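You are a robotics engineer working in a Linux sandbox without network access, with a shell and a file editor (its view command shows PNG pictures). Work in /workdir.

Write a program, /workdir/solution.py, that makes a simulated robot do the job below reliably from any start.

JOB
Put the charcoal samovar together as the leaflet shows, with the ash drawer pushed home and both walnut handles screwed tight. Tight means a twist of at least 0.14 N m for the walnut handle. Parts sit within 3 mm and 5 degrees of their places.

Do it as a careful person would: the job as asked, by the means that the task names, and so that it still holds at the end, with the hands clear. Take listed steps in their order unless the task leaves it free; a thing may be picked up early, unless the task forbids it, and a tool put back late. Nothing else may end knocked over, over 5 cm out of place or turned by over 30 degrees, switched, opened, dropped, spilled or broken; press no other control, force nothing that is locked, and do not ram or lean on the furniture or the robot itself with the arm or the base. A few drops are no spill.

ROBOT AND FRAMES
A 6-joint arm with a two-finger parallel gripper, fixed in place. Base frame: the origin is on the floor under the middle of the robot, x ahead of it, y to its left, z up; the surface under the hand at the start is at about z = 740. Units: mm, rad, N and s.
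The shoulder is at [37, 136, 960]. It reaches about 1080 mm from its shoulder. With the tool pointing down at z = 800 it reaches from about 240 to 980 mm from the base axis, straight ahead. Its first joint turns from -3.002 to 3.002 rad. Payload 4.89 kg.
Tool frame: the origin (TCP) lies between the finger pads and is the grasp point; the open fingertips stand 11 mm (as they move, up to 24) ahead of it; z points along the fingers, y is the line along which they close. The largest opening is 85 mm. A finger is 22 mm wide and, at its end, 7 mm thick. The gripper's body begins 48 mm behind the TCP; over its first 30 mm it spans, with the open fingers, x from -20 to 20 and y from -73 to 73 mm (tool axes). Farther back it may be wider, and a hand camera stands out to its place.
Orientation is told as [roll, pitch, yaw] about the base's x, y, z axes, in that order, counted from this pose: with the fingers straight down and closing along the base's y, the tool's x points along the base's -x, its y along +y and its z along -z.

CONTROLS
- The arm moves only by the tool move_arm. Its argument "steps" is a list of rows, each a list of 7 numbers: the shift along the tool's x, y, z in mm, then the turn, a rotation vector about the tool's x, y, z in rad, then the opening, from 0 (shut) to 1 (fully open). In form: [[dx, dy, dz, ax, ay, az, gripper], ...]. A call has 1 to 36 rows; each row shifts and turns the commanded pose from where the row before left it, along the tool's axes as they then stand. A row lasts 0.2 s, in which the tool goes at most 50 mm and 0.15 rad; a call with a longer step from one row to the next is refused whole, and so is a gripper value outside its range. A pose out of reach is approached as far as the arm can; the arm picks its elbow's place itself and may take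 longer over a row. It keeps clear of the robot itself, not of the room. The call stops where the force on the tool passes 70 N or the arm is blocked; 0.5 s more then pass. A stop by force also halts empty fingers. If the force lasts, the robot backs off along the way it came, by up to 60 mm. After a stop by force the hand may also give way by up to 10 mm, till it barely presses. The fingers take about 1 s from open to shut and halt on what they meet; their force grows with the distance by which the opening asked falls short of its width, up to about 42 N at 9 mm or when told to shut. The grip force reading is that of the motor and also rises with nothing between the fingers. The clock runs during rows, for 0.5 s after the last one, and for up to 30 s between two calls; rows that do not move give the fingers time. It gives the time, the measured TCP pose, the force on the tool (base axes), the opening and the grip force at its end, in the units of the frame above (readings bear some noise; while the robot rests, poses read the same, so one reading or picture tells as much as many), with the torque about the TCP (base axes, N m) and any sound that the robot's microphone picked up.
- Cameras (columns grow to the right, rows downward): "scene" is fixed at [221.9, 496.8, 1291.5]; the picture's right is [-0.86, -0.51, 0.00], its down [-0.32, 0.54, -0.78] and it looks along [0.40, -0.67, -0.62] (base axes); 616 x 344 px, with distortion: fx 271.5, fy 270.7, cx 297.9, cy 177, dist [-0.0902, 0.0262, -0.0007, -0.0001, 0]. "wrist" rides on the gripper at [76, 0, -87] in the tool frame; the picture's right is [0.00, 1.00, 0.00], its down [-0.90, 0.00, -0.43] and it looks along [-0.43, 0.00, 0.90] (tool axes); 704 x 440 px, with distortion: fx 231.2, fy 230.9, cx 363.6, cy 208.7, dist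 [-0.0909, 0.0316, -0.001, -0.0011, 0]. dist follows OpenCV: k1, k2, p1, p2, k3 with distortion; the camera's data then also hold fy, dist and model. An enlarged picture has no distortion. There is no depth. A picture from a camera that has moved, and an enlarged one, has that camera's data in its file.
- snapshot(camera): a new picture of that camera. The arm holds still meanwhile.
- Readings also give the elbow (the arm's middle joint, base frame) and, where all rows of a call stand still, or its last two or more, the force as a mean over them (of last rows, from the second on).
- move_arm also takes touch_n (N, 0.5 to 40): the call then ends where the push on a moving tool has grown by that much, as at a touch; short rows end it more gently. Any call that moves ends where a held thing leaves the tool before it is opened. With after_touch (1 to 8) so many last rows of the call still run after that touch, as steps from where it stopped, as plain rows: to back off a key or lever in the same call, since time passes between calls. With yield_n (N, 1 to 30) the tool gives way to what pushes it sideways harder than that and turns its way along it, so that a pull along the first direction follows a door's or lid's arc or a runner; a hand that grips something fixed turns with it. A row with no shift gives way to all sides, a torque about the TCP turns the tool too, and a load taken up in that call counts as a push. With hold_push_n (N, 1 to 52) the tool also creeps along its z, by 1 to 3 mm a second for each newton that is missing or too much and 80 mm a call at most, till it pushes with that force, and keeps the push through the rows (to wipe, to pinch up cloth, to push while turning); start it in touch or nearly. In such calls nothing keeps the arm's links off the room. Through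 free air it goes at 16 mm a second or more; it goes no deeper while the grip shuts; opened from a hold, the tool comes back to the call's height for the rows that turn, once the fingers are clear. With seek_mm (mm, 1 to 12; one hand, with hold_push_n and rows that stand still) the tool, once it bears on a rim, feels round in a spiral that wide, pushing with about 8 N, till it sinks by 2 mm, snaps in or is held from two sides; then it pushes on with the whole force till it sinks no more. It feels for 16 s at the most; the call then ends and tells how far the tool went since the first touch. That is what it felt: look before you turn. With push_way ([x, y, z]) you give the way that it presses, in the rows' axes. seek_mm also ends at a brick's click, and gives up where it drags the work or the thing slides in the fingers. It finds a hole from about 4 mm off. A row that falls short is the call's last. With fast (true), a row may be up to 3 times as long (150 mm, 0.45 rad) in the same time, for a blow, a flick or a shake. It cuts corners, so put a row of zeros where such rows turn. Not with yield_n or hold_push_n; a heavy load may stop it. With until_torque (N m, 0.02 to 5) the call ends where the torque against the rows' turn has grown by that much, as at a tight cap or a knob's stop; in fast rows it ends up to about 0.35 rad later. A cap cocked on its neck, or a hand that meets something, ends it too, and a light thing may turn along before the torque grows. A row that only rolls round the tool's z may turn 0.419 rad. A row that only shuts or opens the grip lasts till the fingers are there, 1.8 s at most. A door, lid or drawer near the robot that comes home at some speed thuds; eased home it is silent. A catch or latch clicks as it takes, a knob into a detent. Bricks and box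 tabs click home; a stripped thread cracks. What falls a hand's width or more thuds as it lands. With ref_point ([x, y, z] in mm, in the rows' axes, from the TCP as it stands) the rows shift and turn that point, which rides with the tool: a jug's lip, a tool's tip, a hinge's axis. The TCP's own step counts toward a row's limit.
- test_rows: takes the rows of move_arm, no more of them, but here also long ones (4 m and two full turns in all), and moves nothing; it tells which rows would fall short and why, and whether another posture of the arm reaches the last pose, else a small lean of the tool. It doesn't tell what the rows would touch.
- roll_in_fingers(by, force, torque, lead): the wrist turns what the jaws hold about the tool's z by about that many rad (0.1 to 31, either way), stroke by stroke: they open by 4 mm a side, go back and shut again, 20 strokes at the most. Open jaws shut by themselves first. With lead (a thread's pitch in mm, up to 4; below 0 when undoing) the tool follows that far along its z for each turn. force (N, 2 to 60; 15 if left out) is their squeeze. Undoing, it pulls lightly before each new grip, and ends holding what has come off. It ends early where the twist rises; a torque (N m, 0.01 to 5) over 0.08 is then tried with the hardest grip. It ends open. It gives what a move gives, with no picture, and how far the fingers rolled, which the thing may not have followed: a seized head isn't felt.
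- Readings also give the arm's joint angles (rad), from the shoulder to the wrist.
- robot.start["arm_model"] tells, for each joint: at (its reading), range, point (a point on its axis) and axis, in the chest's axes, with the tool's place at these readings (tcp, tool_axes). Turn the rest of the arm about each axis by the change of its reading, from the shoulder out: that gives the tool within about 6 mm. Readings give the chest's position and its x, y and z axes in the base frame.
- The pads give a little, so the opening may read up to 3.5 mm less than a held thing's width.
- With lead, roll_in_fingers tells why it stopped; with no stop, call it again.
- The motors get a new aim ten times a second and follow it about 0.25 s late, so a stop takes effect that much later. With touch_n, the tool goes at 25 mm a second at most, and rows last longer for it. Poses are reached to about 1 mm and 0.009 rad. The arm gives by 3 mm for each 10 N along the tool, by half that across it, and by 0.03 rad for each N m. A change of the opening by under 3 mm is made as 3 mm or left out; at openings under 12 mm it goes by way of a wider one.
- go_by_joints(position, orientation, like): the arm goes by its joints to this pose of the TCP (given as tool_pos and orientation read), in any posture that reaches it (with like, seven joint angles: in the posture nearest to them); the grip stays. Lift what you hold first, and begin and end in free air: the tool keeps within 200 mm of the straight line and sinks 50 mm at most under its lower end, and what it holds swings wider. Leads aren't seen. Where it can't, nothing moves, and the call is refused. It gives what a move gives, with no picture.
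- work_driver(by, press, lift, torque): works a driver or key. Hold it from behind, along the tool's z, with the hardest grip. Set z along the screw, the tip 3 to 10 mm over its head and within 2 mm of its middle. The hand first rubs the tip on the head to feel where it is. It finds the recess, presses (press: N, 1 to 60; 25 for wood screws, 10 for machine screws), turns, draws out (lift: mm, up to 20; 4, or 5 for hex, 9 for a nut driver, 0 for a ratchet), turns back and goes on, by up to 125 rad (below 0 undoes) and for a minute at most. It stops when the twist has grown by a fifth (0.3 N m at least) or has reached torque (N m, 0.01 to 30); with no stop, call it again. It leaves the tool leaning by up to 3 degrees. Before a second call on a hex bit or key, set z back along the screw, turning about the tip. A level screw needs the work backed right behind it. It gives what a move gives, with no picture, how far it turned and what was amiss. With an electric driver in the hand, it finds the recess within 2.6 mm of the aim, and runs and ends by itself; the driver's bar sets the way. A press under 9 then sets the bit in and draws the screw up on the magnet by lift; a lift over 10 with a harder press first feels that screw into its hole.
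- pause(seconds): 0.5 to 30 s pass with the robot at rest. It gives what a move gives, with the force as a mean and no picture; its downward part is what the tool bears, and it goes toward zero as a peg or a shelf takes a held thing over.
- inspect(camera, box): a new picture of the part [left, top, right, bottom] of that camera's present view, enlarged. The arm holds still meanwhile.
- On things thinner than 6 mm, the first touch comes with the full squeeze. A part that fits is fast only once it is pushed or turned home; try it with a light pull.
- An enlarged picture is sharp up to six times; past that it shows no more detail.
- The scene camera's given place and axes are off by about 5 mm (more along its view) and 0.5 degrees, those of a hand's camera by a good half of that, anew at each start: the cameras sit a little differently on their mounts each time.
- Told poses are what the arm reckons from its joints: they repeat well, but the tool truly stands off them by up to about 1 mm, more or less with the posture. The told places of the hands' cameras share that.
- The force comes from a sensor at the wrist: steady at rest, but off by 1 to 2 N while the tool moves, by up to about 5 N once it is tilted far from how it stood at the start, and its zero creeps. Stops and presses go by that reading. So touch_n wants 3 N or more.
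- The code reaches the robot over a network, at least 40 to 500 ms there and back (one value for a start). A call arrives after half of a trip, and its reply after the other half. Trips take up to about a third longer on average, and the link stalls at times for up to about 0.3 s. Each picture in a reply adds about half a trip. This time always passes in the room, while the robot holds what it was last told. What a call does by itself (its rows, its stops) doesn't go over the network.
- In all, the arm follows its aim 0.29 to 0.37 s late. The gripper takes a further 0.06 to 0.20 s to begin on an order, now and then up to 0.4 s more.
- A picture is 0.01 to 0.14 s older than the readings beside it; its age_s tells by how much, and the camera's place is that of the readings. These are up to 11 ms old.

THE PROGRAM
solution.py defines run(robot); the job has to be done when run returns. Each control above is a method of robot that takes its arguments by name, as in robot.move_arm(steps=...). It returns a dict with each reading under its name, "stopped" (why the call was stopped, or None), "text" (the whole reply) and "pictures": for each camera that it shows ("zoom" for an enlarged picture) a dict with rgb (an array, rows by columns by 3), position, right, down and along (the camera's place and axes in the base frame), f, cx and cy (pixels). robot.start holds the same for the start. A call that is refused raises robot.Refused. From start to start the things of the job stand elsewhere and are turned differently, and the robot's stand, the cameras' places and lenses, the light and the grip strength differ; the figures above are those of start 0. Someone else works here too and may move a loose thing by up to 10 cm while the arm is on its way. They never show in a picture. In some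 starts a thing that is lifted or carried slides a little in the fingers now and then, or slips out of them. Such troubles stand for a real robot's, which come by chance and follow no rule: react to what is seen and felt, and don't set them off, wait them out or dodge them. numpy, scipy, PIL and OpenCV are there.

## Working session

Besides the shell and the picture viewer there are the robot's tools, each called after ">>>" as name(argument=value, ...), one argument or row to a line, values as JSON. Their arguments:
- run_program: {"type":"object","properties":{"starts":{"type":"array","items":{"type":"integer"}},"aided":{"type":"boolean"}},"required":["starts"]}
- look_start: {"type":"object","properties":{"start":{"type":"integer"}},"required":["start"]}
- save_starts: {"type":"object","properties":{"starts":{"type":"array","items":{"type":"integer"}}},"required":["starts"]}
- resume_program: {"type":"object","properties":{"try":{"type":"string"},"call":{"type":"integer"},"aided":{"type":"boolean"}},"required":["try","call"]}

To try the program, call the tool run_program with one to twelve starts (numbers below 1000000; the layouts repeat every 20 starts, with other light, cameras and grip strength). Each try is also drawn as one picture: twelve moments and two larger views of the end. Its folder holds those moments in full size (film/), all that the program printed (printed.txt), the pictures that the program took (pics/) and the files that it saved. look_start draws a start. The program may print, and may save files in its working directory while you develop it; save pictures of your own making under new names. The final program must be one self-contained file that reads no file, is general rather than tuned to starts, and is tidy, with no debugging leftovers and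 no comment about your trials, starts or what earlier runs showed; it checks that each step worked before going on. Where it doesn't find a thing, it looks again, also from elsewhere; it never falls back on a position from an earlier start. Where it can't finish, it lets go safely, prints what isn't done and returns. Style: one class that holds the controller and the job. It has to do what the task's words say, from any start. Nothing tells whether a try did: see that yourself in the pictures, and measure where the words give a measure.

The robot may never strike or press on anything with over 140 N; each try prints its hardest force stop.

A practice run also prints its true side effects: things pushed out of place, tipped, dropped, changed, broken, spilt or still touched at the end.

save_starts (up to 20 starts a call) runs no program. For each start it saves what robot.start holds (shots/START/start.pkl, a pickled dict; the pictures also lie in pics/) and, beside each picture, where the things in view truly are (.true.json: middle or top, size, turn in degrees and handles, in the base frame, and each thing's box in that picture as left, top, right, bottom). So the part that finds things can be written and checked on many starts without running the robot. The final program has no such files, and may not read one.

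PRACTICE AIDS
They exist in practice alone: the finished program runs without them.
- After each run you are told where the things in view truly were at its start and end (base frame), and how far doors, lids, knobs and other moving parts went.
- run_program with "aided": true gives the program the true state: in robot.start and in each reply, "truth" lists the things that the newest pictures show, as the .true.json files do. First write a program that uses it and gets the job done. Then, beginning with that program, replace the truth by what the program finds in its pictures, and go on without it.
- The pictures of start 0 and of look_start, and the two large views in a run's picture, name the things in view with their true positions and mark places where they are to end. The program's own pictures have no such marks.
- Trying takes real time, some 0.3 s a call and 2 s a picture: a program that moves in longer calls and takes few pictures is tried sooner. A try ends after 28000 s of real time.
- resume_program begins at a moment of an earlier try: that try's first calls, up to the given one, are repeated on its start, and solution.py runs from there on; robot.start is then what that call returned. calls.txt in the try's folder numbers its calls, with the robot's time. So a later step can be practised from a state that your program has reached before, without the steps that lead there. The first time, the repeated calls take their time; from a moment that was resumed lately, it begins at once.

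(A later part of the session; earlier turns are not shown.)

View /workdir/m.png

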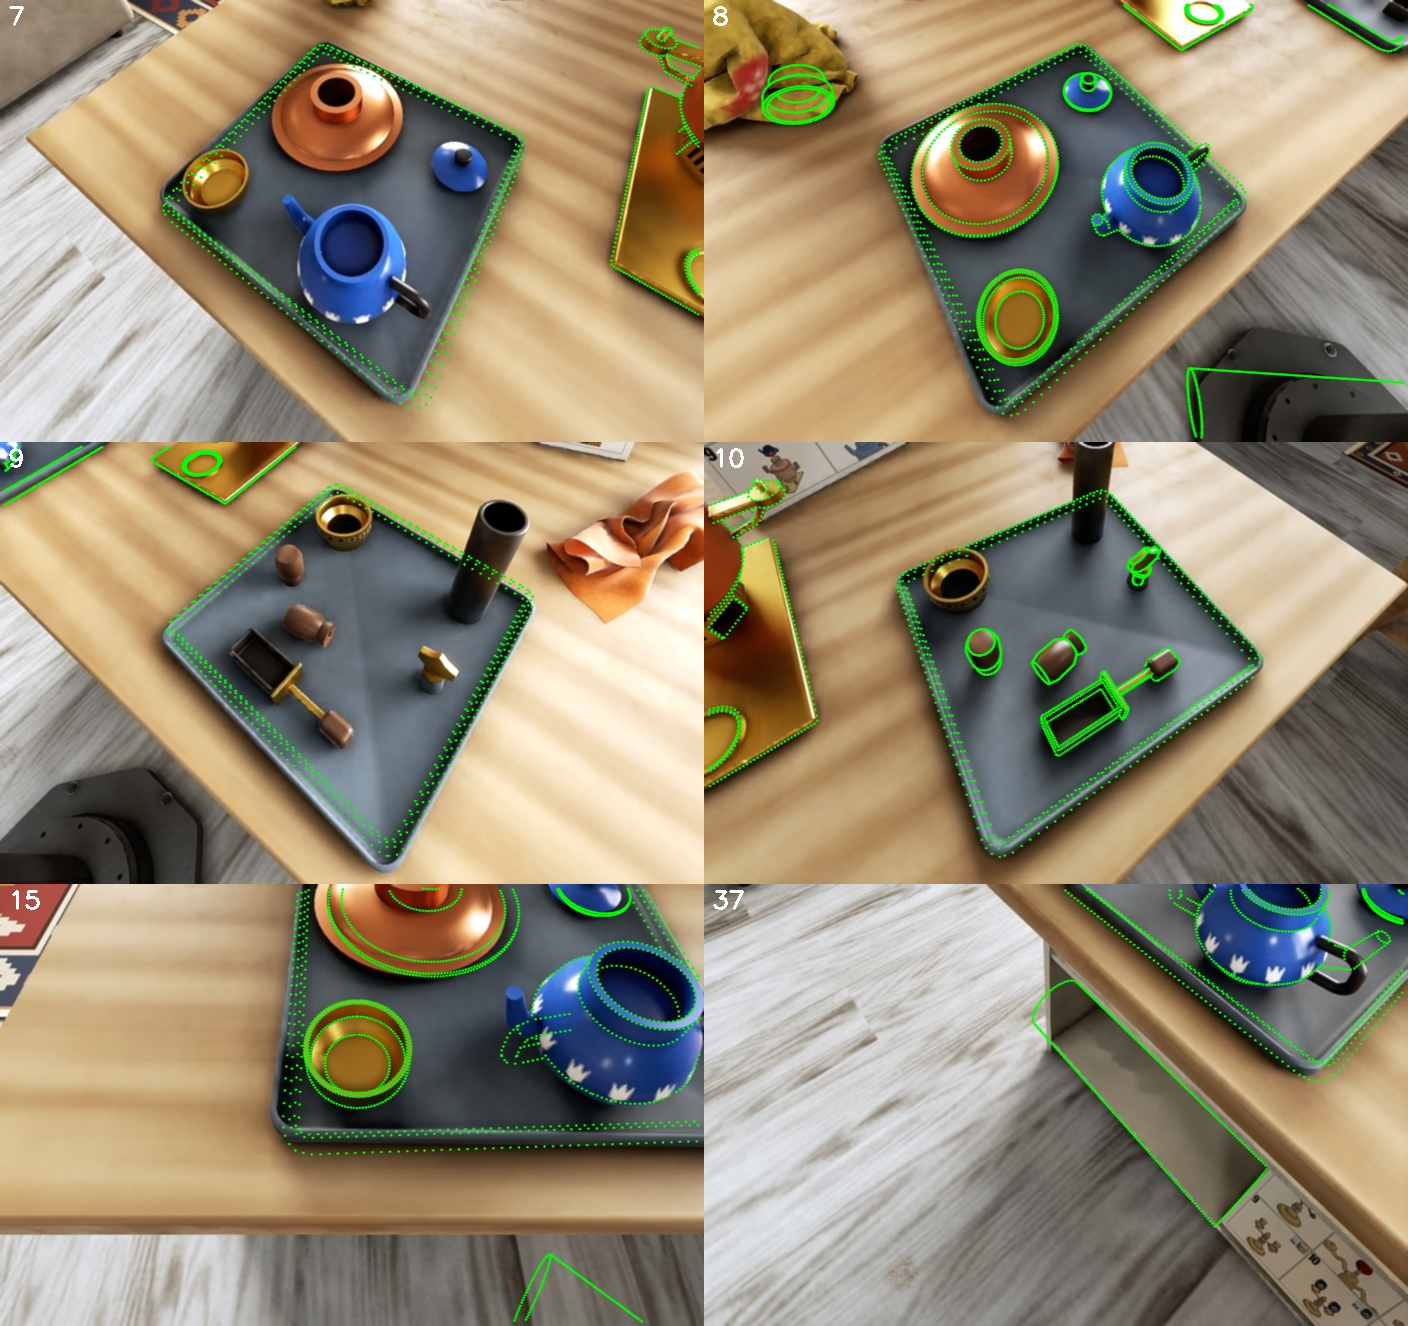

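```bash
cd /workdir && grep -n "" runs/014_start3/log.txt | grep -B14 -A25 "Once more: the drip" | cut -c1-330; grep -n "" runs/014_start3/log.txt | grep -A75 -m1 "PICK fire" | grep -v "LAG" | cut -c1-330
```

```text
70:SEATED True ash drawer off [-0.2, -1.2, -1.0] [ 0.002 -0.001  0.004]
71:      cpu 0.2 | amovar:l s0.61 e0.66 c0.94 d[0.1, 0.4, 1.8] t0/0 | drawer:s s0.64 e0.75 c0.86 d[-0.1, -0.3, 0.0] t0/0 | nk lid:l s0.16 e0.71 c0.29 d[-0.6, 0.3, 0.2] t0/0 | ot lid:l s0.65 e0.73 c0.63 d[0.1, -0.1, 0.2] t0/0
72:   #47 t167 move_arm n26  [496.5, 270.3, 938.5] [0.004, -0.302, 0.0] F[-0.4, 0.1, 1.3] gap 84.8   
73:   #48 picture 17 f=482
74:PICK drip bowl [521.0, 270.5, 744.2] tilt 0.00 cost 0.46 open 78 [ 0.27  0.17 -0.61] -> [ 0.    0.   -0.63]
75:      cpu 13.1 | tray:l s0.50 e0.50 c0.68 d[-4.9, 2.0, 0.3] t0/0 | p bowl:l s1.00 e0.79 c0.90 d[0.0, 0.5, 0.1] t0/0 | nk lid:l s0.76 e0.83 c0.88 d[-0.4, 0.3, 0.2] t0/0 | teapot:l s0.96 e0.67 c0.76 d[0.5, 0.2, 0.1] t0/0 | ot lid:l s0.75 e0.85 c0.70 d[1.1, 0.2, 0.2] t0/0
76:   #49 t184 move_arm n11  [484.2, 260.5, 925.7] [0.007, -0.628, 0.26] F[-0.3, -0.4, 1.0] gap 78.0   
77:   #50 t189 move_arm n23 {'touch_n': 8} [484.1, 260.2, 817.5] [0.007, -0.628, 0.258] F[-0.1, 0.4, 1.0] gap 78.0   
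78:   #51 picture 18 f=695
79:      cpu 1.6 | tray:l s0.30 e0.27 c0.63 d[-4.9, 2.0, 0.3] t0/0 | p bowl:l s1.00 e0.76 c0.73 d[1.0, 0.6, -0.1] t0/0 | nk lid:l s0.76 e0.59 c0.64 d[0.7, 0.3, -0.1] t0/0 |  crown:l s0.51 e0.20 c0.73 d[118.3, 746.7, 11.0] t97/0
80:   #52 t192 move_arm n3  [493.7, 262.8, 805.0] [0.007, -0.628, 0.26] F[-0.7, 0.1, 1.9] gap 78.0   
81:   #53 t195 move_arm n8 {'touch_n': 6} [513.6, 268.1, 776.4] [0.007, -0.628, 0.26] F[-0.2, -0.1, 1.7] gap 78.0   
82:   #54 t196 move_arm n2  [513.6, 268.2, 776.6] [0.0, -0.63, 0.266] F[-1.2, -0.1, 1.8] gap 53.2   
83:   #55 t203 move_arm n31  [609.1, -120.3, 848.2] [0.002, -0.626, -0.002] F[-0.9, 0.0, 1.8] gap 33.2  stopped in row 30: the held thing left the tool; the commanded pose is 
84:Once more: the drip bowl slipped.
85:   #56 t204 move_arm n3  [609.0, -120.1, 848.2] [0.002, -0.626, -0.002] F[-0.9, 0.6, 1.9] gap 0.0   
86:   #57 t206 move_arm n2  [609.0, -120.1, 848.2] [0.002, -0.626, -0.002] F[-1.0, 0.2, 1.9] gap 78.5   
87:   #58 t210 move_arm n12  [556.4, -119.5, 1006.0] [0.0, -0.302, -0.001] F[-0.1, 0.0, 0.7] gap 85.2   
88:   #59 picture 19 f=386
89:      cpu 2.5 | amovar:l s0.40 e0.76 c0.96 d[0.1, 0.4, 1.8] t0/0 | tray:l s0.37 e0.59 c0.73 d[-4.9, 2.0, 0.3] t0/0 | tray:l s0.53 e0.61 c0.25 d[-2.7, -0.2, -5.0] t0/0 | drawer:s s0.42 e0.60 c0.75 d[-0.1, -0.3, 0.0] t0/0 | p bowl:l s1.00 e0.75 c0.86 d[-0.3, 0.3, 0.0] t0/0 | handle:l s0.67 e0.50 c0.71 d[-2.0, -0.6, 0.7] t90/90 
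90:   #60 t216 move_arm n15  [580.3, -136.5, 943.8] [-0.003, -0.298, 0.901] F[0.1, -0.7, 0.8] gap 85.2   
91:   #61 t218 move_arm n3 {'touch_n': 8} [580.3, -136.5, 934.9] [-0.003, -0.298, 0.901] F[0.3, -0.5, 1.0] gap 85.2   
92:   #62 picture 20 f=482
93:PICK drip bowl [596.1, -117.3, 740.2] tilt 0.00 cost 0.01 open 78 [-0.02 -0.01 -0.63] -> [ 0.    0.   -0.63]
94:      cpu 3.5 | amovar:l s0.42 e0.72 c0.99 d[0.1, 0.4, 1.8] t0/0 | tray:l s0.10 e0.68 c0.51 d[-4.9, 2.0, 0.3] t0/0 | drawer:s s0.53 e0.64 c0.79 d[-0.1, -0.3, 0.0] t0/0 | p bowl:l s1.00 e0.73 c0.83 d[0.1, 0.7, 0.0] t0/0 | teapot:l s0.17 e0.55 c0.67 d[0.5, 0.2, 0.1] t0/0
95:   #63 t226 move_arm n16  [558.5, -116.0, 926.1] [0.0, -0.633, -0.021] F[-0.4, 0.9, 1.9] gap 78.5   
96:   #64 t231 move_arm n24 {'touch_n': 8} [558.6, -116.5, 812.9] [0.0, -0.633, -0.021] F[-0.9, 0.0, 1.6] gap 78.5   
97:   #65 picture 21 f=689
98:      cpu 0.1 | amovar:l s0.33 e0.72 c0.68 d[0.1, 0.4, 1.8] t0/0 | drawer:s s0.55 e0.68 c0.72 d[-0.1, -0.3, 0.0] t0/0 | p bowl:l s1.00 e0.71 c0.82 d[1.0, 0.6, 0.2] t0/0
99:   #66 t233 move_arm n3  [568.5, -116.2, 800.9] [0.0, -0.633, -0.021] F[-1.2, -0.1, 1.8] gap 78.5   
100:   #67 t235 move_arm n7 {'touch_n': 6} [589.8, -116.9, 772.1] [0.0, -0.633, -0.021] F[-0.7, 0.2, 1.9] gap 78.5   
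101:   #68 t238 move_arm n2  [589.7, -116.9, 772.2] [0.0, -0.633, -0.021] F[-0.7, -0.1, 1.9] gap 55.5   
102:   #69 t241 move_arm n11  [610.6, -119.3, 851.8] [0.0, -0.632, 0.003] F[-0.2, 0.9, 1.2] gap 55.5   
103:   #70 t244 move_arm n12 {'touch_n': 8} [609.9, -119.5, 797.3] [0.0, -0.632, 0.003] F[-0.3, -0.4, 1.2] gap 55.5   
104:   #71 t247 move_arm n12 {'touch_n': 8} [659.7, -119.5, 795.6] [0.0, -0.632, 0.003] F[-1.6, 0.5, 1.3] gap 55.5   
105:   #72 picture 22 f=516
106:      in hand shift [-0.8, 0.2, 0.6] turn [ 0.    -0.002 -0.   ]
107:      samovar True [0.9, 0.3, 0.3] 0.001
108:      cpu 0.1 | amovar:l s0.16 e0.80 c0.42 d[1.0, 0.6, 2.1] t0/0 | drawer:s s0.12 e0.59 c0.63 d[0.9, 0.0, 0.3] t0/0 | p bowl:h s1.00 e0.70 c0.94 d[2.1, 0.7, 0.5] t0/0
109:   #73 t249 move_arm n2 {'touch_n': 8} [660.4, -119.4, 794.6] [0.0, -0.632, 0.003] F[-1.1, 0.8, 1.3] gap 55.5   
235:PICK fire pipe [680.6, -485.0, 744.1] tilt 0.00 cost 0.00 open 58 [ 0. -0. -0.] -> [ 0.  0. -0.]
236:      cpu 0.4 | holder:l s1.00 e0.63 c0.50  | tray:l s0.79 e0.62 c0.74 d[-2.7, -0.2, -5.0] t0/0 | e pipe:l s1.00 e0.72 c0.23 d[0.6, 0.1, 0.6] t0/0
237:   #158 t766 move_arm n15  [679.4, -485.0, 937.1] [-0.002, 0.002, 0.001] F[0.0, 0.0, -0.3] gap 58.5   
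238:   #159 t767 move_arm n3 {'touch_n': 8} [679.5, -485.2, 928.9] [-0.002, 0.002, 0.001] F[-0.5, -0.3, 0.1] gap 58.5   
239:   #160 picture 42 f=477
240:      cpu 0.1 | holder:l s1.00 e0.76 c0.43  | tray:l s0.59 e0.49 c0.80 d[-2.7, -0.2, -5.0] t0/0 | e pipe:l s1.00 e0.71 c0.33 d[1.2, 0.4, 0.6] t0/0
241:   #161 t769 move_arm n3  [680.2, -484.6, 914.7] [-0.002, 0.002, 0.001] F[-0.6, -0.7, -1.0] gap 58.5   
242:   #162 t771 move_arm n7 {'touch_n': 6} [680.3, -484.6, 879.2] [-0.002, 0.002, 0.001] F[-0.3, 0.0, 0.2] gap 58.5   
243:   #163 t773 move_arm n2  [680.3, -484.6, 879.1] [-0.002, 0.002, 0.001] F[0.1, -0.1, 0.2] gap 36.0   
244:   #164 t780 move_arm n29  [793.0, -119.5, 1026.9] [0.002, -0.004, -0.007] F[-0.7, 0.4, -0.9] gap 35.5   
245:   #165 t783 move_arm n12 {'touch_n': 8} [792.8, -119.5, 974.8] [0.002, -0.004, -0.007] F[-0.1, -0.3, -1.5] gap 35.5   
246:   #166 t784 move_arm n1 {'touch_n': 8} [792.8, -119.4, 975.0] [0.002, -0.004, -0.007] F[-0.5, -0.3, -1.5] gap 35.5   
247:   #167 picture 43 f=475
248:      in hand shift [-0.3, -0.2, 3.8] turn [ 0.005 -0.003 -0.   ]
249:      samovar True [-0.5, 0.2, 0.2] 0.0014
250:      cpu 0.4 | amovar:l s0.55 e0.79 c0.62 d[-0.1, 0.5, 1.9] t0/0 | drawer:s s0.17 e0.58 c0.45 d[-0.1, -0.0, 0.1] t0/0 | handle:s s1.00 e0.67 c0.61 d[-0.1, 0.6, 0.1] t1/0 | handle:s s1.00 e0.57 c0.43 d[0.3, -0.2, 0.2] t1/0 | e pipe:h s1.00 e0.66 c0.64 d[1.4, 0.7, -1.3] t0/1
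251:   #168 t786 move_arm n2 {'touch_n': 8} [792.1, -120.1, 979.4] [0.005, 0.009, -0.007] F[-0.4, 0.0, -1.1] gap 35.5   
252:   #169 picture 44 f=494
253:      in hand shift [0.1, 0.0, -0.1] turn [-0.    -0.002 -0.001]
254:      samovar True [-0.0, -0.2, 0.0] 0.0001
255:      cpu 0.2 | amovar:l s0.53 e0.81 c0.65 d[-0.1, 0.4, 1.9] t0/0 | drawer:s s0.17 e0.58 c0.38 d[-0.1, -0.2, 0.1] t0/0 | handle:s s1.00 e0.67 c0.43 d[-0.2, 0.5, 0.1] t1/0 | handle:s s1.00 e0.59 c0.33 d[0.3, -0.3, 0.3] t1/0 | e pipe:h s1.00 e0.68 c0.64 d[0.7, 0.2, -0.8] t0/0
256:   #170 t788 move_arm n2 {'touch_n': 8} [792.3, -120.0, 979.0] [0.005, 0.009, -0.007] F[-0.7, -0.2, -1.0] gap 35.5   
257:   #171 t792 move_arm n15 {'touch_n': 5} [792.6, -119.8, 939.2] [0.005, 0.009, -0.007] F[-0.2, -0.2, -0.3] gap 35.5  stopped in row 15: the force on the tool changed by as much as was ask 
258:   #172 t793 move_arm n2 {'touch_n': 10} [792.9, -119.7, 939.2] [0.003, 0.009, -0.007] F[0.3, -0.7, 0.1] gap 35.5  stopped in row 2: the force on the tool changed by as much as was aske 
259:      push_home True off seat [-0.2, -0.0, -1.8]
260:   #173 t795 move_arm n2  [792.9, -119.7, 939.2] [0.003, 0.009, -0.007] F[-0.4, -0.3, -0.4] gap 58.0   
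261:   #174 t797 move_arm n9  [792.6, -119.8, 989.1] [0.003, 0.009, -0.007] F[-0.1, 0.3, -0.1] gap 58.0   
262:   #175 picture 45 f=380
263:      samovar True [0.0, 0.0, 0.0] 0.0
264:SEATED True fire pipe off [-1.2, 0.2, -0.6] [-0.002  0.01   0.   ]
265:      cpu 0.3 | amovar:l s0.73 e0.77 c0.65 d[-0.1, 0.4, 1.9] t0/0 | tray:l s0.10 e0.46 c0.50 d[-2.7, -0.2, -5.0] t0/0 | drawer:s s0.19 e0.58 c0.47 d[-0.1, -0.2, 0.1] t0/0 | p bowl:s s0.51 e0.75 c0.99 d[0.3, 0.3, -0.3] t0/0 | ap key:s s1.00 e0.36 c0.74 d[-0.9, 0.1, -0.0] t1/0 | handle:s s1.00 e0.64 c0.65 d[-0.2, 0.5, 0.1] t1/
266:   #176 t803 move_arm n20  [623.3, 225.9, 947.7] [0.0, -0.3, 0.0] F[-0.6, -0.2, 0.4] gap 85.2   
267:   #177 t804 move_arm n2 {'touch_n': 8} [623.2, 226.0, 944.3] [0.0, -0.3, 0.0] F[-0.4, 0.3, 0.8] gap 85.2   
268:   #178 picture 46 f=482
269:PICK tank lid [647.6, 226.1, 744.4] tilt 0.00 cost 0.01 open 74 [-0.04  0.   -0.  ] -> [ 0.  0. -0.]
270:      cpu 0.8 | tray:l s0.49 e0.41 c0.80 d[-4.9, 2.0, 0.3] t0/0 | nk lid:l s1.00 e0.79 c0.68 d[-0.4, 0.1, 0.4] t0/0 |  crown:l s0.34 e0.51 c0.91 d[121.3, 720.7, 11.0] t97/0 | teapot:l s0.16 e0.70 c0.93 d[0.5, 0.2, 0.1] t0/0 | ot lid:l s1.00 e0.81 c0.68 d[0.5, 0.1, 0.2] t0/0
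271:   #179 t808 move_arm n10  [646.3, 225.6, 923.8] [0.002, -0.005, -0.037] F[-0.7, -0.6, -1.0] gap 74.0   
272:   #180 t813 move_arm n19 {'touch_n': 8} [646.8, 225.4, 839.4] [0.002, -0.005, -0.037] F[-1.0, -0.8, -0.2] gap 74.0   
273:   #181 picture 47 f=374
274:      cpu 0.2 | tray:l s0.47 e0.36 c0.81 d[-4.9, 2.0, 0.3] t0/0 | nk lid:l s1.00 e0.74 c0.65 d[0.2, 0.1, 0.7] t0/0 | teapot:l s0.10 e0.66 c0.78 d[0.5, 0.2, 0.1] t0/0 | ot lid:l s1.00 e0.78 c0.67 d[1.2, -0.1, 0.2] t0/0
275:   #182 t815 move_arm n3  [647.5, 226.0, 824.6] [0.002, -0.005, -0.037] F[-1.0, -0.6, -0.2] gap 74.0   
276:   #183 t817 move_arm n8 {'touch_n': 6} [647.9, 226.0, 788.9] [0.002, -0.005, -0.037] F[0.0, 0.2, 0.4] gap 74.0   
277:   #184 t819 move_arm n2  [647.9, 226.0, 788.9] [0.002, -0.005, -0.037] F[0.5, 0.1, 0.3] gap 52.0   
278:   #185 t826 move_arm n29  [792.1, -120.2, 1000.4] [0.002, -0.007, 0.002] F[0.1, 0.0, -2.9] gap 51.5   
279:   #186 t827 move_arm n3 {'touch_n': 8} [792.4, -119.9, 991.5] [0.002, -0.007, 0.002] F[-0.8, -0.1, -1.8] gap 51.5   
280:   #187 t828 move_arm n1 {'touch_n': 8} [792.4, -119.9, 991.6] [0.002, -0.007, 0.002] F[-0.5, -0.1, -1.7] gap 51.5   
281:   #188 picture 48 f=454
282:      in hand shift [-0.2, -0.1, 3.6] turn [ 0.     0.004 -0.003]
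283:      samovar True [0.0, 0.0, 0.0] 0.0
284:      cpu 0.5 | drawer:s s0.17 e0.59 c0.48 d[-0.1, -0.2, 0.1] t0/0 | handle:s s0.71 e0.63 c0.66 d[-0.2, 0.5, 0.1] t1/0 | handle:s s0.91 e0.57 c0.28 d[0.3, -0.3, 0.3] t1/0 | nk lid:h s0.91 e0.67 c0.57 d[0.9, 0.1, 0.8] t0/0
285:   #189 t830 move_arm n2 {'touch_n': 8} [792.3, -120.2, 995.1] [0.005, -0.016, 0.002] F[-0.5, -0.5, -2.2] gap 51.5   
286:   #190 picture 49 f=461
287:      in hand shift [-0.1, 0.3, 0.2] turn [-0.001  0.001 -0.003]
288:      samovar True [0.0, 0.0, 0.0] 0.0
289:      cpu 0.2 | drawer:s s0.16 e0.56 c0.58 d[-0.1, -0.2, 0.1] t0/0 | handle:s s0.69 e0.62 c0.71 d[-0.2, 0.5, 0.1] t1/0 | handle:s s0.91 e0.54 c0.33 d[0.3, -0.3, 0.3] t1/0 | nk lid:h s0.91 e0.68 c0.56 d[1.2, 0.1, 0.2] t0/1
290:   #191 t832 move_arm n2 {'touch_n': 8} [792.0, -119.0, 995.4] [0.002, -0.007, 0.002] F[-0.1, -0.7, -1.8] gap 51.5   
291:   #192 t837 move_arm n23 {'touch_n': 5} [792.7, -119.5, 932.2] [0.002, -0.007, 0.002] F[-1.3, -0.2, -2.2] gap 51.5  stopped in row 23: the force on the tool changed by as much as was ask 
292:   #193 t839 move_arm n2 {'touch_n': 10} [792.8, -119.5, 932.2] [0.002, -0.009, 0.002] F[-2.7, 0.7, 7.0] gap 51.5   
294:      push_home True off seat [0.6, 0.1, -0.1]
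295:   #194 t841 move_arm n2  [792.7, -119.5, 932.2] [0.002, -0.007, 0.002] F[-1.4, 0.0, 0.3] gap 74.0   
297:   #195 t844 move_arm n9  [792.3, -118.6, 976.7] [0.002, -0.007, 0.002] F[-1.2, -0.5, -0.9] gap 74.0   
298:   #196 picture 50 f=252
299:      samovar True [0.0, 0.0, 0.0] 0.0
300:SEATED True tank lid off [-0.1, 0.4, -0.0] [-0.003  0.004 -0.   ]
301:      cpu 0.3 | amovar:l s0.20 e0.74 c0.94 d[-0.1, 0.4, 1.9] t0/0 | tray:l s0.17 e0.43 c0.85 d[-4.9, 2.0, 0.3] t0/0 | tray:l s0.23 e0.52 c0.25 d[-2.7, -0.2, -5.0] t0/0 | drawer:s s0.19 e0.57 c0.38 d[-0.1, -0.2, 0.1] t0/0 | p bowl:s s0.72 e0.77 c0.98 d[0.3, 0.3, -0.3] t0/0 | ap key:s s1.00 e0.52 c0.72 d[-0.9, 0.1, -0.0] t1/0 
302:   #197 t850 move_arm n23  [776.8, 349.4, 954.0] [0.0, -0.302, -0.002] F[-0.5, -0.5, 0.8] gap 85.2   
303:   #198 t851 move_arm n2 {'touch_n': 8} [776.7, 349.5, 952.8] [0.0, -0.302, -0.002] F[-1.1, -0.2, 1.5] gap 85.2   
304:   #199 picture 51 f=485
305:      cpu 2.2 | 
306:   #200 t857 move_arm n15  [763.8, 302.2, 1023.8] [-0.002, -0.3, 0.899] F[-0.3, -0.2, -0.5] gap 85.2   
307:   #201 picture 52 f=387
308:      cpu 9.6 | 
309:   #202 t872 move_arm n22  [763.3, 396.9, 1023.9] [0.002, -0.3, -0.902] F[-1.2, -1.4, 0.5] gap 85.2   
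310:   #203 picture 53 f=387
```

```bash
cd /workdir && grep -n "" runs/014_start3/log.txt | grep -A62 -m1 "PICK pierced" | grep -v "LAG" | cut -c1-300; grep -n "SEATED\|PICK tea\|push_home" runs/014_start3/log.txt | tail -32 | cut -c1-150
```

```text
363:PICK pierced crown [681.4, -371.0, 744.1] tilt 0.00 cost 0.00 open 82 [ 0.01 -0.    0.  ] -> [ 0.  0. -0.]
364:      cpu 0.4 | tray:l s0.53 e0.48 c0.78 d[-2.7, -0.2, -5.0] t0/0 |  crown:l s1.00 e0.85 c0.72 d[0.5, 0.1, 0.1] t0/0
365:   #239 t1047 move_arm n15  [679.7, -371.1, 924.1] [-0.002, 0.0, 0.0] F[-0.4, -0.3, -0.1] gap 82.0   
366:   #240 t1052 move_arm n20 {'touch_n': 8} [679.9, -371.3, 830.4] [-0.002, 0.002, 0.0] F[-0.8, -0.9, -0.2] gap 82.0   
368:   #241 picture 69 f=645
369:      cpu 0.1 | tray:l s0.21 e0.28 c0.72 d[-2.7, -0.2, -5.0] t0/0 |  crown:l s1.00 e0.81 c0.79 d[1.2, 0.2, -0.0] t0/0
370:   #242 t1053 move_arm n3  [680.0, -371.1, 815.8] [-0.002, 0.002, 0.0] F[-1.1, -1.4, 1.0] gap 82.0   
372:   #243 t1056 move_arm n8 {'touch_n': 6} [680.2, -371.3, 780.6] [-0.002, 0.002, 0.0] F[-1.0, -0.8, -0.2] gap 82.0   
374:   #244 t1058 move_arm n2  [680.2, -371.2, 780.8] [-0.002, 0.0, 0.0] F[-1.0, -0.9, -0.3] gap 60.5   
376:   #245 t1064 move_arm n24  [790.4, -120.8, 992.1] [0.002, -0.005, -0.009] F[-0.5, -1.4, -1.5] gap 60.5   
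378:   #246 t1065 move_arm n3 {'touch_n': 8} [790.4, -120.8, 983.1] [0.002, -0.005, -0.009] F[-0.3, -1.0, -0.2] gap 60.5   
379:   #247 t1066 move_arm n1 {'touch_n': 8} [790.5, -120.8, 983.2] [0.002, -0.005, -0.009] F[-0.4, -1.2, -0.9] gap 60.5   
380:   #248 picture 70 f=465
381:      in hand shift [0.0, 0.1, -0.2] turn [ 0.003  0.008 -0.001]
382:      samovar True [0.0, 0.0, 0.0] 0.0
383:      cpu 0.2 | drawer:s s0.11 e0.65 c0.50 d[-0.1, -0.2, 0.1] t0/0 | handle:s s1.00 e0.70 c0.64 d[-0.2, 0.5, 0.1] t1/0 | handle:s s1.00 e0.54 c0.40 d[0.3, -0.3, 0.3] t1/0 | e pipe:s s0.27 e0.75 c0.68 d[0.8, 0.7, 0.3] t1/0 | nk lid:s s0.78 e0.61 c0.59 d[0.3, -0.3, 0.3] t0/0 |  crown:h s1.00 e0.66
384:   #249 t1068 move_arm n2 {'touch_n': 8} [791.2, -119.4, 983.9] [0.002, -0.005, -0.009] F[-0.8, -0.8, -0.3] gap 60.5   
385:   #250 t1071 move_arm n9 {'touch_n': 5} [791.4, -119.3, 962.9] [0.0, -0.007, -0.009] F[-0.6, -1.2, 0.3] gap 60.5  stopped in row 9: the force on the tool changed by as much as was aske 
386:   #251 t1072 move_arm n2 {'touch_n': 10} [791.4, -119.3, 962.9] [0.0, -0.007, -0.009] F[-0.8, -1.2, 0.5] gap 60.5  stopped in row 2: the force on the tool changed by as much as was aske 
387:      push_home True off seat [0.1, 0.1, -0.1]
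388:   #252 t1074 move_arm n2  [791.4, -119.3, 962.9] [0.0, -0.007, -0.009] F[-0.8, -1.1, -0.2] gap 82.8   
389:   #253 t1076 move_arm n9  [791.3, -119.5, 1012.3] [0.0, -0.007, -0.009] F[-0.7, -1.0, 0.0] gap 82.5   
390:   #254 picture 71 f=429
391:      samovar True [0.0, 0.0, 0.0] 0.0
392:SEATED True pierced crown off [0.2, 0.1, -0.9] [-0.006  0.005  0.   ]
393:      cpu 0.3 | amovar:l s0.12 e0.75 c0.87 d[-0.1, 0.4, 1.9] t0/0 | drawer:s s0.19 e0.56 c0.40 d[-0.1, -0.2, 0.1] t0/0 | ap key:s s0.26 e0.24 c1.00 d[-0.9, 0.1, -0.0] t1/0 | handle:s s1.00 e0.70 c0.46 d[-0.2, 0.5, 0.1] t1/0 | handle:s s1.00 e0.65 c0.24 d[0.3, -0.3, 0.3] t1/0 | e pipe:s s0.61 e0.
394:   #255 t1082 move_arm n20  [501.0, 131.2, 963.4] [0.0, -0.297, 0.004] F[-1.3, -1.2, 0.5] gap 85.2   
395:   #256 t1083 move_arm n2 {'touch_n': 8} [501.3, 131.3, 959.4] [0.0, -0.297, 0.004] F[-1.1, -0.1, 0.1] gap 85.2   
396:   #257 picture 72 f=485
397:PICK teapot [526.5, 132.9, 744.2] tilt 0.00 cost 0.02 open 74 [-0.05 -0.    0.  ] -> [ 0.  0. -0.]
398:      cpu 0.4 | tray:l s0.84 e0.49 c0.81 d[-4.9, 2.0, 0.3] t0/0 | p bowl:s s0.37 e0.84 c0.82 d[0.3, 0.3, -0.3] t0/0 | teapot:l s1.00 e0.67 c0.83 d[0.4, 0.1, 0.2] t0/0 | ot lid:l s1.00 e0.78 c0.62 d[0.5, 0.4, 0.2] t0/0
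399:   #258 t1087 move_arm n10  [525.5, 132.6, 925.6] [-0.004, 0.0, -0.047] F[-0.9, -0.9, -0.6] gap 74.5   
400:   #259 t1090 move_arm n12 {'touch_n': 8} [525.8, 132.8, 870.3] [-0.004, 0.0, -0.047] F[-0.5, -0.1, 0.1] gap 74.5   
401:   #260 picture 73 f=440
402:      cpu 0.1 | tray:l s0.70 e0.49 c0.78 d[-4.9, 2.0, 0.3] t0/0 | teapot:l s1.00 e0.68 c0.85 d[0.9, 0.1, 0.2] t0/0 | ot lid:l s0.48 e0.87 c0.78 d[0.5, 0.4, 0.2] t0/0
403:   #261 t1092 move_arm n3  [525.8, 132.7, 855.2] [-0.004, 0.0, -0.047] F[-0.7, -1.0, 0.1] gap 74.5   
404:   #262 t1094 move_arm n8 {'touch_n': 6} [526.1, 132.6, 820.0] [-0.004, 0.0, -0.047] F[-0.4, -0.5, -0.2] gap 74.5   
405:   #263 t1097 move_arm n2  [525.9, 132.5, 820.0] [0.002, 0.004, -0.047] F[-1.2, -0.7, 0.8] gap 52.5   
406:   #264 t1103 move_arm n28  [792.2, -119.1, 1054.3] [0.005, 0.005, 0.007] F[-1.2, -0.2, -1.9] gap 52.5   
407:   #265 t1104 move_arm n2 {'touch_n': 8} [792.8, -120.0, 1051.6] [0.005, 0.005, 0.007] F[-0.3, -0.2, -1.7] gap 52.5   
408:   #266 t1105 move_arm n1 {'touch_n': 8} [792.8, -120.0, 1051.7] [0.005, 0.005, 0.007] F[-0.5, -0.6, -1.2] gap 52.5   
409:   #267 picture 74 f=485
410:      in hand shift [0.1, 0.0, 1.4] turn [0.001 0.005 0.034]
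411:      samovar True [0.0, 0.0, 0.0] 0.0
412:      cpu 0.2 | drawer:s s0.16 e0.58 c0.44 d[-0.1, -0.2, 0.1] t0/0 | handle:s s1.00 e0.68 c0.56 d[-0.2, 0.5, 0.1] t1/0 | handle:s s1.00 e0.67 c0.30 d[0.3, -0.3, 0.3] t1/0 | nk lid:s s0.56 e0.64 c0.63 d[0.3, -0.3, 0.3] t0/0 | teapot:h s0.97 e0.69 c0.81 d[0.7, -0.5, 0.5] t0/0
413:   #268 t1107 move_arm n2 {'touch_n': 8} [792.4, -118.8, 1053.3] [0.005, 0.005, 0.043] F[-1.3, -1.2, -1.3] gap 52.5   
414:   #269 t1110 move_arm n10 {'touch_n': 5} [792.1, -119.4, 1030.7] [0.005, 0.005, 0.043] F[-0.6, -0.8, -1.3] gap 52.5  stopped in row 10: the force on the tool changed by as much as was ask 
415:   #270 t1111 move_arm n3 {'touch_n': 10} [792.0, -119.4, 1030.5] [0.004, 0.004, 0.043] F[-0.5, -1.0, 1.1] gap 52.5  stopped in row 3: the force on the tool changed by as much as was aske 
416:   #271 t1113 move_arm n3 {'touch_n': 10} [791.9, -119.3, 1030.5] [0.002, 0.004, 0.044] F[-0.7, -1.0, 1.3] gap 52.5  stopped in row 3: the force on the tool changed by as much as was aske 
417:   #272 t1130 move_arm n4 {'hold_push_n': 10, 'seek_mm': 4, 'push_way': [-0.00480916758197418, -0.00048126503802967634, 0.9999883200773556]} [789.1, -119.0, 1029.3] [0.0, 0.0, 0.066] F[-3.2, 1.1, 7.0] gap 52.5   
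418:   #273 t1132 move_arm n2 {'touch_n': 5} [789.0, -118.9, 1029.1] [0.0, -0.002, 0.068] F[-0.6, -1.0, 0.9] gap 52.5  stopped in row 2: the force on the tool changed by as much as was aske 
419:      push_home True off seat [-3.4, 0.5, 0.3]
420:   #274 t1133 move_arm n2  [789.1, -118.8, 1029.1] [0.0, -0.002, 0.068] F[-0.7, -0.9, -1.0] gap 74.8   
421:   #275 t1136 move_arm n9  [789.3, -119.1, 1078.3] [0.0, -0.002, 0.068] F[-0.3, -0.3, -0.6] gap 74.8   
422:   #276 picture 75 f=319
423:      samovar True [0.0, 0.0, 0.0] 0.0
424:SEATED False teapot off [-3.1, 1.1, 0.5] [-0.002  0.006  0.015]
425:      cpu 0.3 | amovar:l s0.21 e0.73 c0.89 d[-0.1, 0.4, 1.9] t0/0 | tray:l s0.45 e0.46 c0.87  | tray:l s0.22 e0.67 c0.31  | drawer:s s0.19 e0.56 c0.46 d[-0.1, -0.2, 0.1] t0/0 | p bowl:s s0.77 e0.74 c0.97 d[0.3, 0.3, -0.3] t0/0 | ap key:s s1.00 e0.55 c0.69 d[-0.9, 0.1, -0.0] t1/0 | handle:s s1.00
455:SEATED False teapot off [-4.0, 0.9, 1.3] [-0.005  0.005  0.014]
456:PICK teapot [789.3, -118.9, 952.9] tilt 0.01 cost 0.02 open 74 [ 0.02 -0.    0.  ] -> [ 0.  0. -0.]
467:      push_home True off seat [-3.5, 0.6, 1.3]
472:SEATED False teapot off [-3.3, 1.1, 0.5] [-0.001  0.007  0.016]
479:SEATED False teapot off [-3.9, 1.0, 1.1] [-0.004  0.005  0.015]
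480:PICK teapot [789.4, -118.7, 952.7] tilt 0.00 cost 0.02 open 74 [ 0.02 -0.    0.  ] -> [ 0.  0. -0.]
491:      push_home True off seat [-3.6, 0.5, 1.2]
496:SEATED False teapot off [-3.3, 0.9, 0.6] [-0.002  0.006  0.016]
503:SEATED False teapot off [-3.8, 0.6, 1.4] [-0.007  0.004  0.014]
504:PICK teapot [789.5, -119.2, 953.1] tilt 0.01 cost 0.03 open 74 [ 0.02 -0.01  0.  ] -> [ 0.  0. -0.]
515:      push_home True off seat [-3.6, 0.3, 1.3]
520:SEATED False teapot off [-3.3, 1.2, 0.6] [-0.     0.007  0.017]
527:SEATED False teapot off [-3.8, 1.1, 1.1] [-0.005  0.004  0.016]
528:PICK teapot [789.5, -118.6, 952.8] tilt 0.00 cost 0.02 open 74 [ 0.02 -0.    0.  ] -> [ 0.  0. -0.]
539:      push_home True off seat [-3.6, 0.6, 1.2]
544:SEATED False teapot off [-3.1, 1.1, 0.5] [-0.002  0.007  0.017]
551:SEATED False teapot off [-3.8, 1.1, 1.2] [-0.007  0.005  0.015]
552:PICK teapot [789.5, -118.7, 952.8] tilt 0.01 cost 0.03 open 74 [ 0.02 -0.01  0.  ] -> [ 0.  0. -0.]
563:      push_home True off seat [-3.4, 1.4, 1.1]
568:SEATED False teapot off [-3.0, 2.0, 0.6] [-0.001  0.007  0.022]
575:SEATED False teapot off [-3.5, 2.0, 0.9] [-0.004  0.004  0.02 ]
576:PICK teapot [789.8, -117.8, 952.5] tilt 0.00 cost 0.02 open 74 [ 0.02 -0.    0.  ] -> [ 0.  0. -0.]
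587:      push_home True off seat [-3.5, 1.5, 1.3]
592:SEATED False teapot off [-3.2, 2.0, 0.5] [-0.002  0.007  0.023]
599:SEATED False teapot off [-3.7, 1.8, 1.0] [-0.004  0.005  0.02 ]
600:PICK teapot [789.6, -118.0, 952.7] tilt 0.01 cost 0.02 open 74 [ 0.02 -0.    0.  ] -> [ 0.  0. -0.]
611:      push_home True off seat [-3.5, 1.5, 1.2]
616:SEATED False teapot off [-3.2, 1.7, 0.6] [-0.002  0.007  0.022]
623:SEATED False teapot off [-3.8, 1.9, 0.8] [-0.005  0.004  0.021]
624:PICK teapot [789.5, -117.9, 952.5] tilt 0.00 cost 0.02 open 74 [ 0.02 -0.    0.  ] -> [ 0.  0. -0.]
635:      push_home True off seat [-3.5, 2.0, 1.0]
640:SEATED False teapot off [-3.1, 2.0, 0.7] [-0.001  0.007  0.024]
```

```bash
cd /workdir && ls runs/013_start2 | grep -v "^o\|^v" ; grep -n "" runs/013_start2/printed.txt | grep -A26 -m1 "PICK teapot" | cut -c1-260; grep -n "" runs/013_start12/printed.txt | grep -A26 -m1 "PICK teapot" | cut -c1-260; cat start0/pics/*scene*.json | head -50; ls start0 start0/pics
```

```text
calls.txt
film
film.png
pics
printed.txt
solution.py
318:PICK teapot [576.6, 168.6, 742.1] tilt 0.00 cost 0.00 open 74 [0. 0. 0.] -> [0. 0. 0.]
319:      cpu 0.3 | tray:l s0.77 e0.68 c0.92 d[-4.4, 0.3, 2.0] t0/0 | teapot:l s1.00 e0.75 c0.88 d[-1.4, -0.1, -1.9] t0/0 | ot lid:l s0.41 e0.92 c0.95 d[-1.2, 0.3, -2.0] t0/0
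320:   #211 t853 move_arm n6  [577.0, 170.5, 926.1] [0.002, 0.005, 0.0] F[-0.1, 0.2, 0.3] gap 74.8   
321:   #212 t857 move_arm n13 {'touch_n': 8} [576.5, 169.9, 869.7] [0.002, 0.005, 0.0] F[0.2, 0.6, 0.2] gap 74.8   
322:   #213 picture 52 f=444
323:      cpu 0.1 | tray:l s0.65 e0.59 c0.91 d[-4.4, 0.3, 2.0] t0/0 | teapot:l s1.00 e0.71 c0.86 d[-1.4, -0.4, -2.0] t0/0 | ot lid:l s0.49 e0.90 c0.91 d[-1.2, 0.3, -2.0] t0/0
324:   #214 t859 move_arm n3  [576.6, 170.0, 854.3] [0.002, 0.005, 0.0] F[-0.3, 0.3, 1.0] gap 74.8   
325:   #215 t861 move_arm n7 {'touch_n': 6} [576.7, 170.0, 819.6] [0.002, 0.005, 0.0] F[-0.2, 0.3, 0.7] gap 74.8   
326:   #216 t863 move_arm n2  [576.6, 169.8, 819.9] [0.002, 0.005, 0.0] F[-0.2, 0.1, 0.6] gap 52.5   
327:   #217 t868 move_arm n24  [841.0, -69.0, 1056.0] [0.002, 0.005, -0.009] F[-0.8, 0.4, -0.8] gap 52.5   
328:   #218 t870 move_arm n3 {'touch_n': 8} [841.1, -69.1, 1046.6] [0.002, 0.005, -0.009] F[-0.7, 0.2, -0.8] gap 52.5   
329:   #219 picture 53 f=499
330:      in hand shift [-0.6, -0.2, -0.3] turn [ 0.015  0.002 -0.001]
331:      samovar True [0.0, 0.0, 0.0] -0.0
332:      cpu 0.2 | drawer:s s0.14 e0.56 c0.46 d[-1.3, -0.2, -1.4] t0/0 | handle:s s1.00 e0.71 c0.70 d[-1.7, 0.9, -1.6] t0/0 | handle:s s1.00 e0.76 c0.55 d[-1.2, 1.2, -2.0] t0/0 | nk lid:s s0.55 e0.74 c0.70 d[-1.3, 0.6, -1.9] t0/0 | teapot:h s0.97 e0.70 c0.71 
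333:   #220 t872 move_arm n2  [842.5, -68.1, 1045.9] [0.014, 0.005, 0.0] F[-0.4, 0.2, -1.1] gap 52.5   
334:   #221 t874 move_arm n10 {'touch_n': 5} [841.9, -68.7, 1028.4] [0.014, 0.005, 0.0] F[-0.5, 0.5, -1.2] gap 52.5  stopped in row 8: the force on the tool changed by as much as was aske 
335:   #222 t876 move_arm n4 {'touch_n': 10} [841.9, -68.7, 1028.3] [0.016, 0.002, 0.0] F[-0.1, 0.2, 0.9] gap 52.5  stopped in row 4: the force on the tool changed by as much as was aske 
336:   #223 t877 move_arm n4 {'touch_n': 10} [841.7, -68.7, 1028.2] [0.016, 0.0, 0.0] F[-0.2, 0.1, 0.9] gap 52.5  stopped in row 4: the force on the tool changed by as much as was aske 
337:   #224 t895 move_arm n4 {'hold_push_n': 10, 'seek_mm': 4, 'push_way': [0.00019909947802929624, -0.014595087076072499, 0.9998934662215967]} [841.7, -68.8, 1027.7] [0.017, 0.002, 0.028] F[-0.4, 1.1, 7.5] gap 52.5   
338:   #225 t896 move_arm n4 {'touch_n': 5} [841.8, -68.5, 1027.7] [0.012, -0.002, 0.014] F[0.0, 0.2, 2.3] gap 52.5  stopped in row 3: the force on the tool changed by as much as was aske 
339:      push_home False off seat [0.7, -0.8, 7.1]
340:   #226 t898 move_arm n5  [842.0, -70.2, 1045.3] [0.014, 0.012, -0.003] F[-0.3, 0.1, -1.5] gap 52.5   
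341:   #227 t900 move_arm n5  [841.6, -71.1, 1055.3] [0.026, 0.011, -0.003] F[-0.5, 0.2, -1.4] gap 52.5   
342:   #228 t901 move_arm n3 {'touch_n': 8} [841.2, -70.9, 1045.1] [0.026, 0.011, -0.003] F[-0.4, 0.2, -0.8] gap 52.5   
343:   #229 picture 54 f=496
344:      in hand shift [0.1, 0.1, -0.5] turn [-0.003  0.005 -0.002]
368:PICK teapot [417.3, 115.4, 743.7] tilt 0.00 cost 0.03 open 74 [ 0.08 -0.    0.  ] -> [ 0.  0. -0.]
369:      cpu 0.3 | tray:l s0.76 e0.57 c0.89 d[-3.1, 1.4, 3.6] t0/0 | teapot:l s1.00 e0.66 c0.87 d[0.4, 0.6, -0.3] t0/0 | ot lid:l s0.33 e0.88 c0.91 d[1.4, 1.1, -0.3] t0/0
370:   #240 t1054 move_arm n5  [416.8, 115.0, 956.6] [0.002, -0.007, 0.08] F[-0.2, -0.3, 1.0] gap 74.2   
371:   #241 t1059 move_arm n19 {'touch_n': 8} [416.9, 115.1, 870.5] [0.002, -0.007, 0.08] F[0.1, 0.0, 1.1] gap 74.2   
372:   #242 picture 69 f=443
373:      cpu 0.1 | tray:l s0.69 e0.55 c0.84 d[-3.1, 1.4, 3.6] t0/0 | teapot:l s1.00 e0.66 c0.85 d[0.7, 1.1, -0.3] t0/0 | ot lid:l s0.40 e0.89 c0.84 d[1.4, 1.1, -0.3] t0/0
374:   #243 t1061 move_arm n3  [417.0, 116.2, 854.8] [0.001, -0.007, 0.089] F[-0.3, 0.0, 0.6] gap 74.2   
375:   #244 t1064 move_arm n7 {'touch_n': 6} [416.9, 116.1, 819.8] [0.002, -0.006, 0.089] F[-0.3, 0.3, 1.6] gap 74.2   
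376:   #245 t1066 move_arm n2  [417.0, 115.9, 820.1] [0.002, -0.007, 0.089] F[-0.2, 0.3, 1.2] gap 52.6   
377:   #246 t1071 move_arm n24  [691.8, -118.7, 1055.9] [0.009, -0.016, 0.011] F[-0.2, 0.4, -1.2] gap 52.6   
378:   #247 t1073 move_arm n3 {'touch_n': 8} [691.7, -118.7, 1046.9] [0.009, -0.016, 0.011] F[-0.5, 0.3, -0.3] gap 52.6   
379:   #248 picture 70 f=488
380:      in hand shift [0.4, 0.6, 0.4] turn [ 0.004  0.003 -0.   ]
381:      samovar True [0.0, 0.0, 0.0] 0.0
382:      cpu 0.2 | drawer:s s0.15 e0.55 c0.42 d[0.4, -0.4, 0.7] t0/0 | handle:s s1.00 e0.74 c0.21 d[0.4, 1.4, 0.3] t0/0 | handle:s s1.00 e0.67 c0.56 d[-0.3, 1.2, 0.1] t0/0 | nk lid:s s0.56 e0.66 c0.60 d[0.7, 1.3, 0.0] t0/0 | teapot:h s0.97 e0.69 c0.75 d[0.4, 
383:   #249 t1075 move_arm n2  [692.7, -118.5, 1046.3] [0.009, -0.016, 0.002] F[-0.7, 0.4, -0.6] gap 52.6   
384:   #250 t1078 move_arm n10 {'touch_n': 5} [693.2, -119.2, 1029.2] [0.007, -0.016, 0.003] F[-0.3, 0.5, 1.7] gap 52.6  stopped in row 9: the force on the tool changed by as much as was aske 
385:   #251 t1080 move_arm n4 {'touch_n': 10} [693.2, -119.1, 1029.2] [0.005, -0.012, 0.004] F[-0.6, 0.3, 1.5] gap 52.6  stopped in row 4: the force on the tool changed by as much as was aske 
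386:   #252 t1081 move_arm n4 {'touch_n': 10} [693.2, -119.2, 1029.2] [0.005, -0.014, 0.004] F[-0.4, 0.1, 1.8] gap 52.6  stopped in row 4: the force on the tool changed by as much as was aske 
387:   #253 t1099 move_arm n4 {'hold_push_n': 10, 'seek_mm': 4, 'push_way': [0.012096821056895236, -0.004136656164042095, 0.9999182741584927]} [693.6, -119.7, 1028.2] [0.006, -0.011, 0.009] F[-2.8, 0.5, 6.1] gap 52.6   
388:   #254 t1100 move_arm n4 {'touch_n': 5} [693.7, -119.6, 1028.0] [0.006, -0.011, 0.009] F[-1.1, 1.0, 1.2] gap 52.6  stopped in row 3: the force on the tool changed by as much as was aske 
389:      push_home False off seat [0.5, -0.8, 6.2]
390:   #255 t1102 move_arm n5  [692.9, -118.5, 1046.5] [0.0, -0.005, 0.008] F[-0.2, 0.7, -0.9] gap 52.6   
391:   #256 t1104 move_arm n5  [693.0, -119.6, 1056.7] [0.009, -0.007, 0.009] F[0.5, 0.4, -0.9] gap 52.6   
392:   #257 t1106 move_arm n3 {'touch_n': 8} [693.1, -119.2, 1046.9] [0.009, -0.007, 0.009] F[0.0, -0.1, -0.4] gap 52.6   
393:   #258 picture 71 f=488
394:      in hand shift [-0.0, -0.1, -1.4] turn [-0.003  0.007 -0.001]
{"position": [221.9, 496.8, 1291.5], "right": [-0.8604, -0.5096, 0.0], "down": [-0.3185, 0.5377, -0.7807], "along": [0.3978, -0.6717, -0.6249], "f": 271.5, "cx": 297.9, "cy": 177.0, "fy": 270.7, "dist": [-0.0902, 0.0262, -0.0007, -0.0001, 0], "model": "radial", "age_s": 0.065}start0:
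pics

start0/pics:
000_scene.json
000_scene.png
000_wrist.json
000_wrist.png
```

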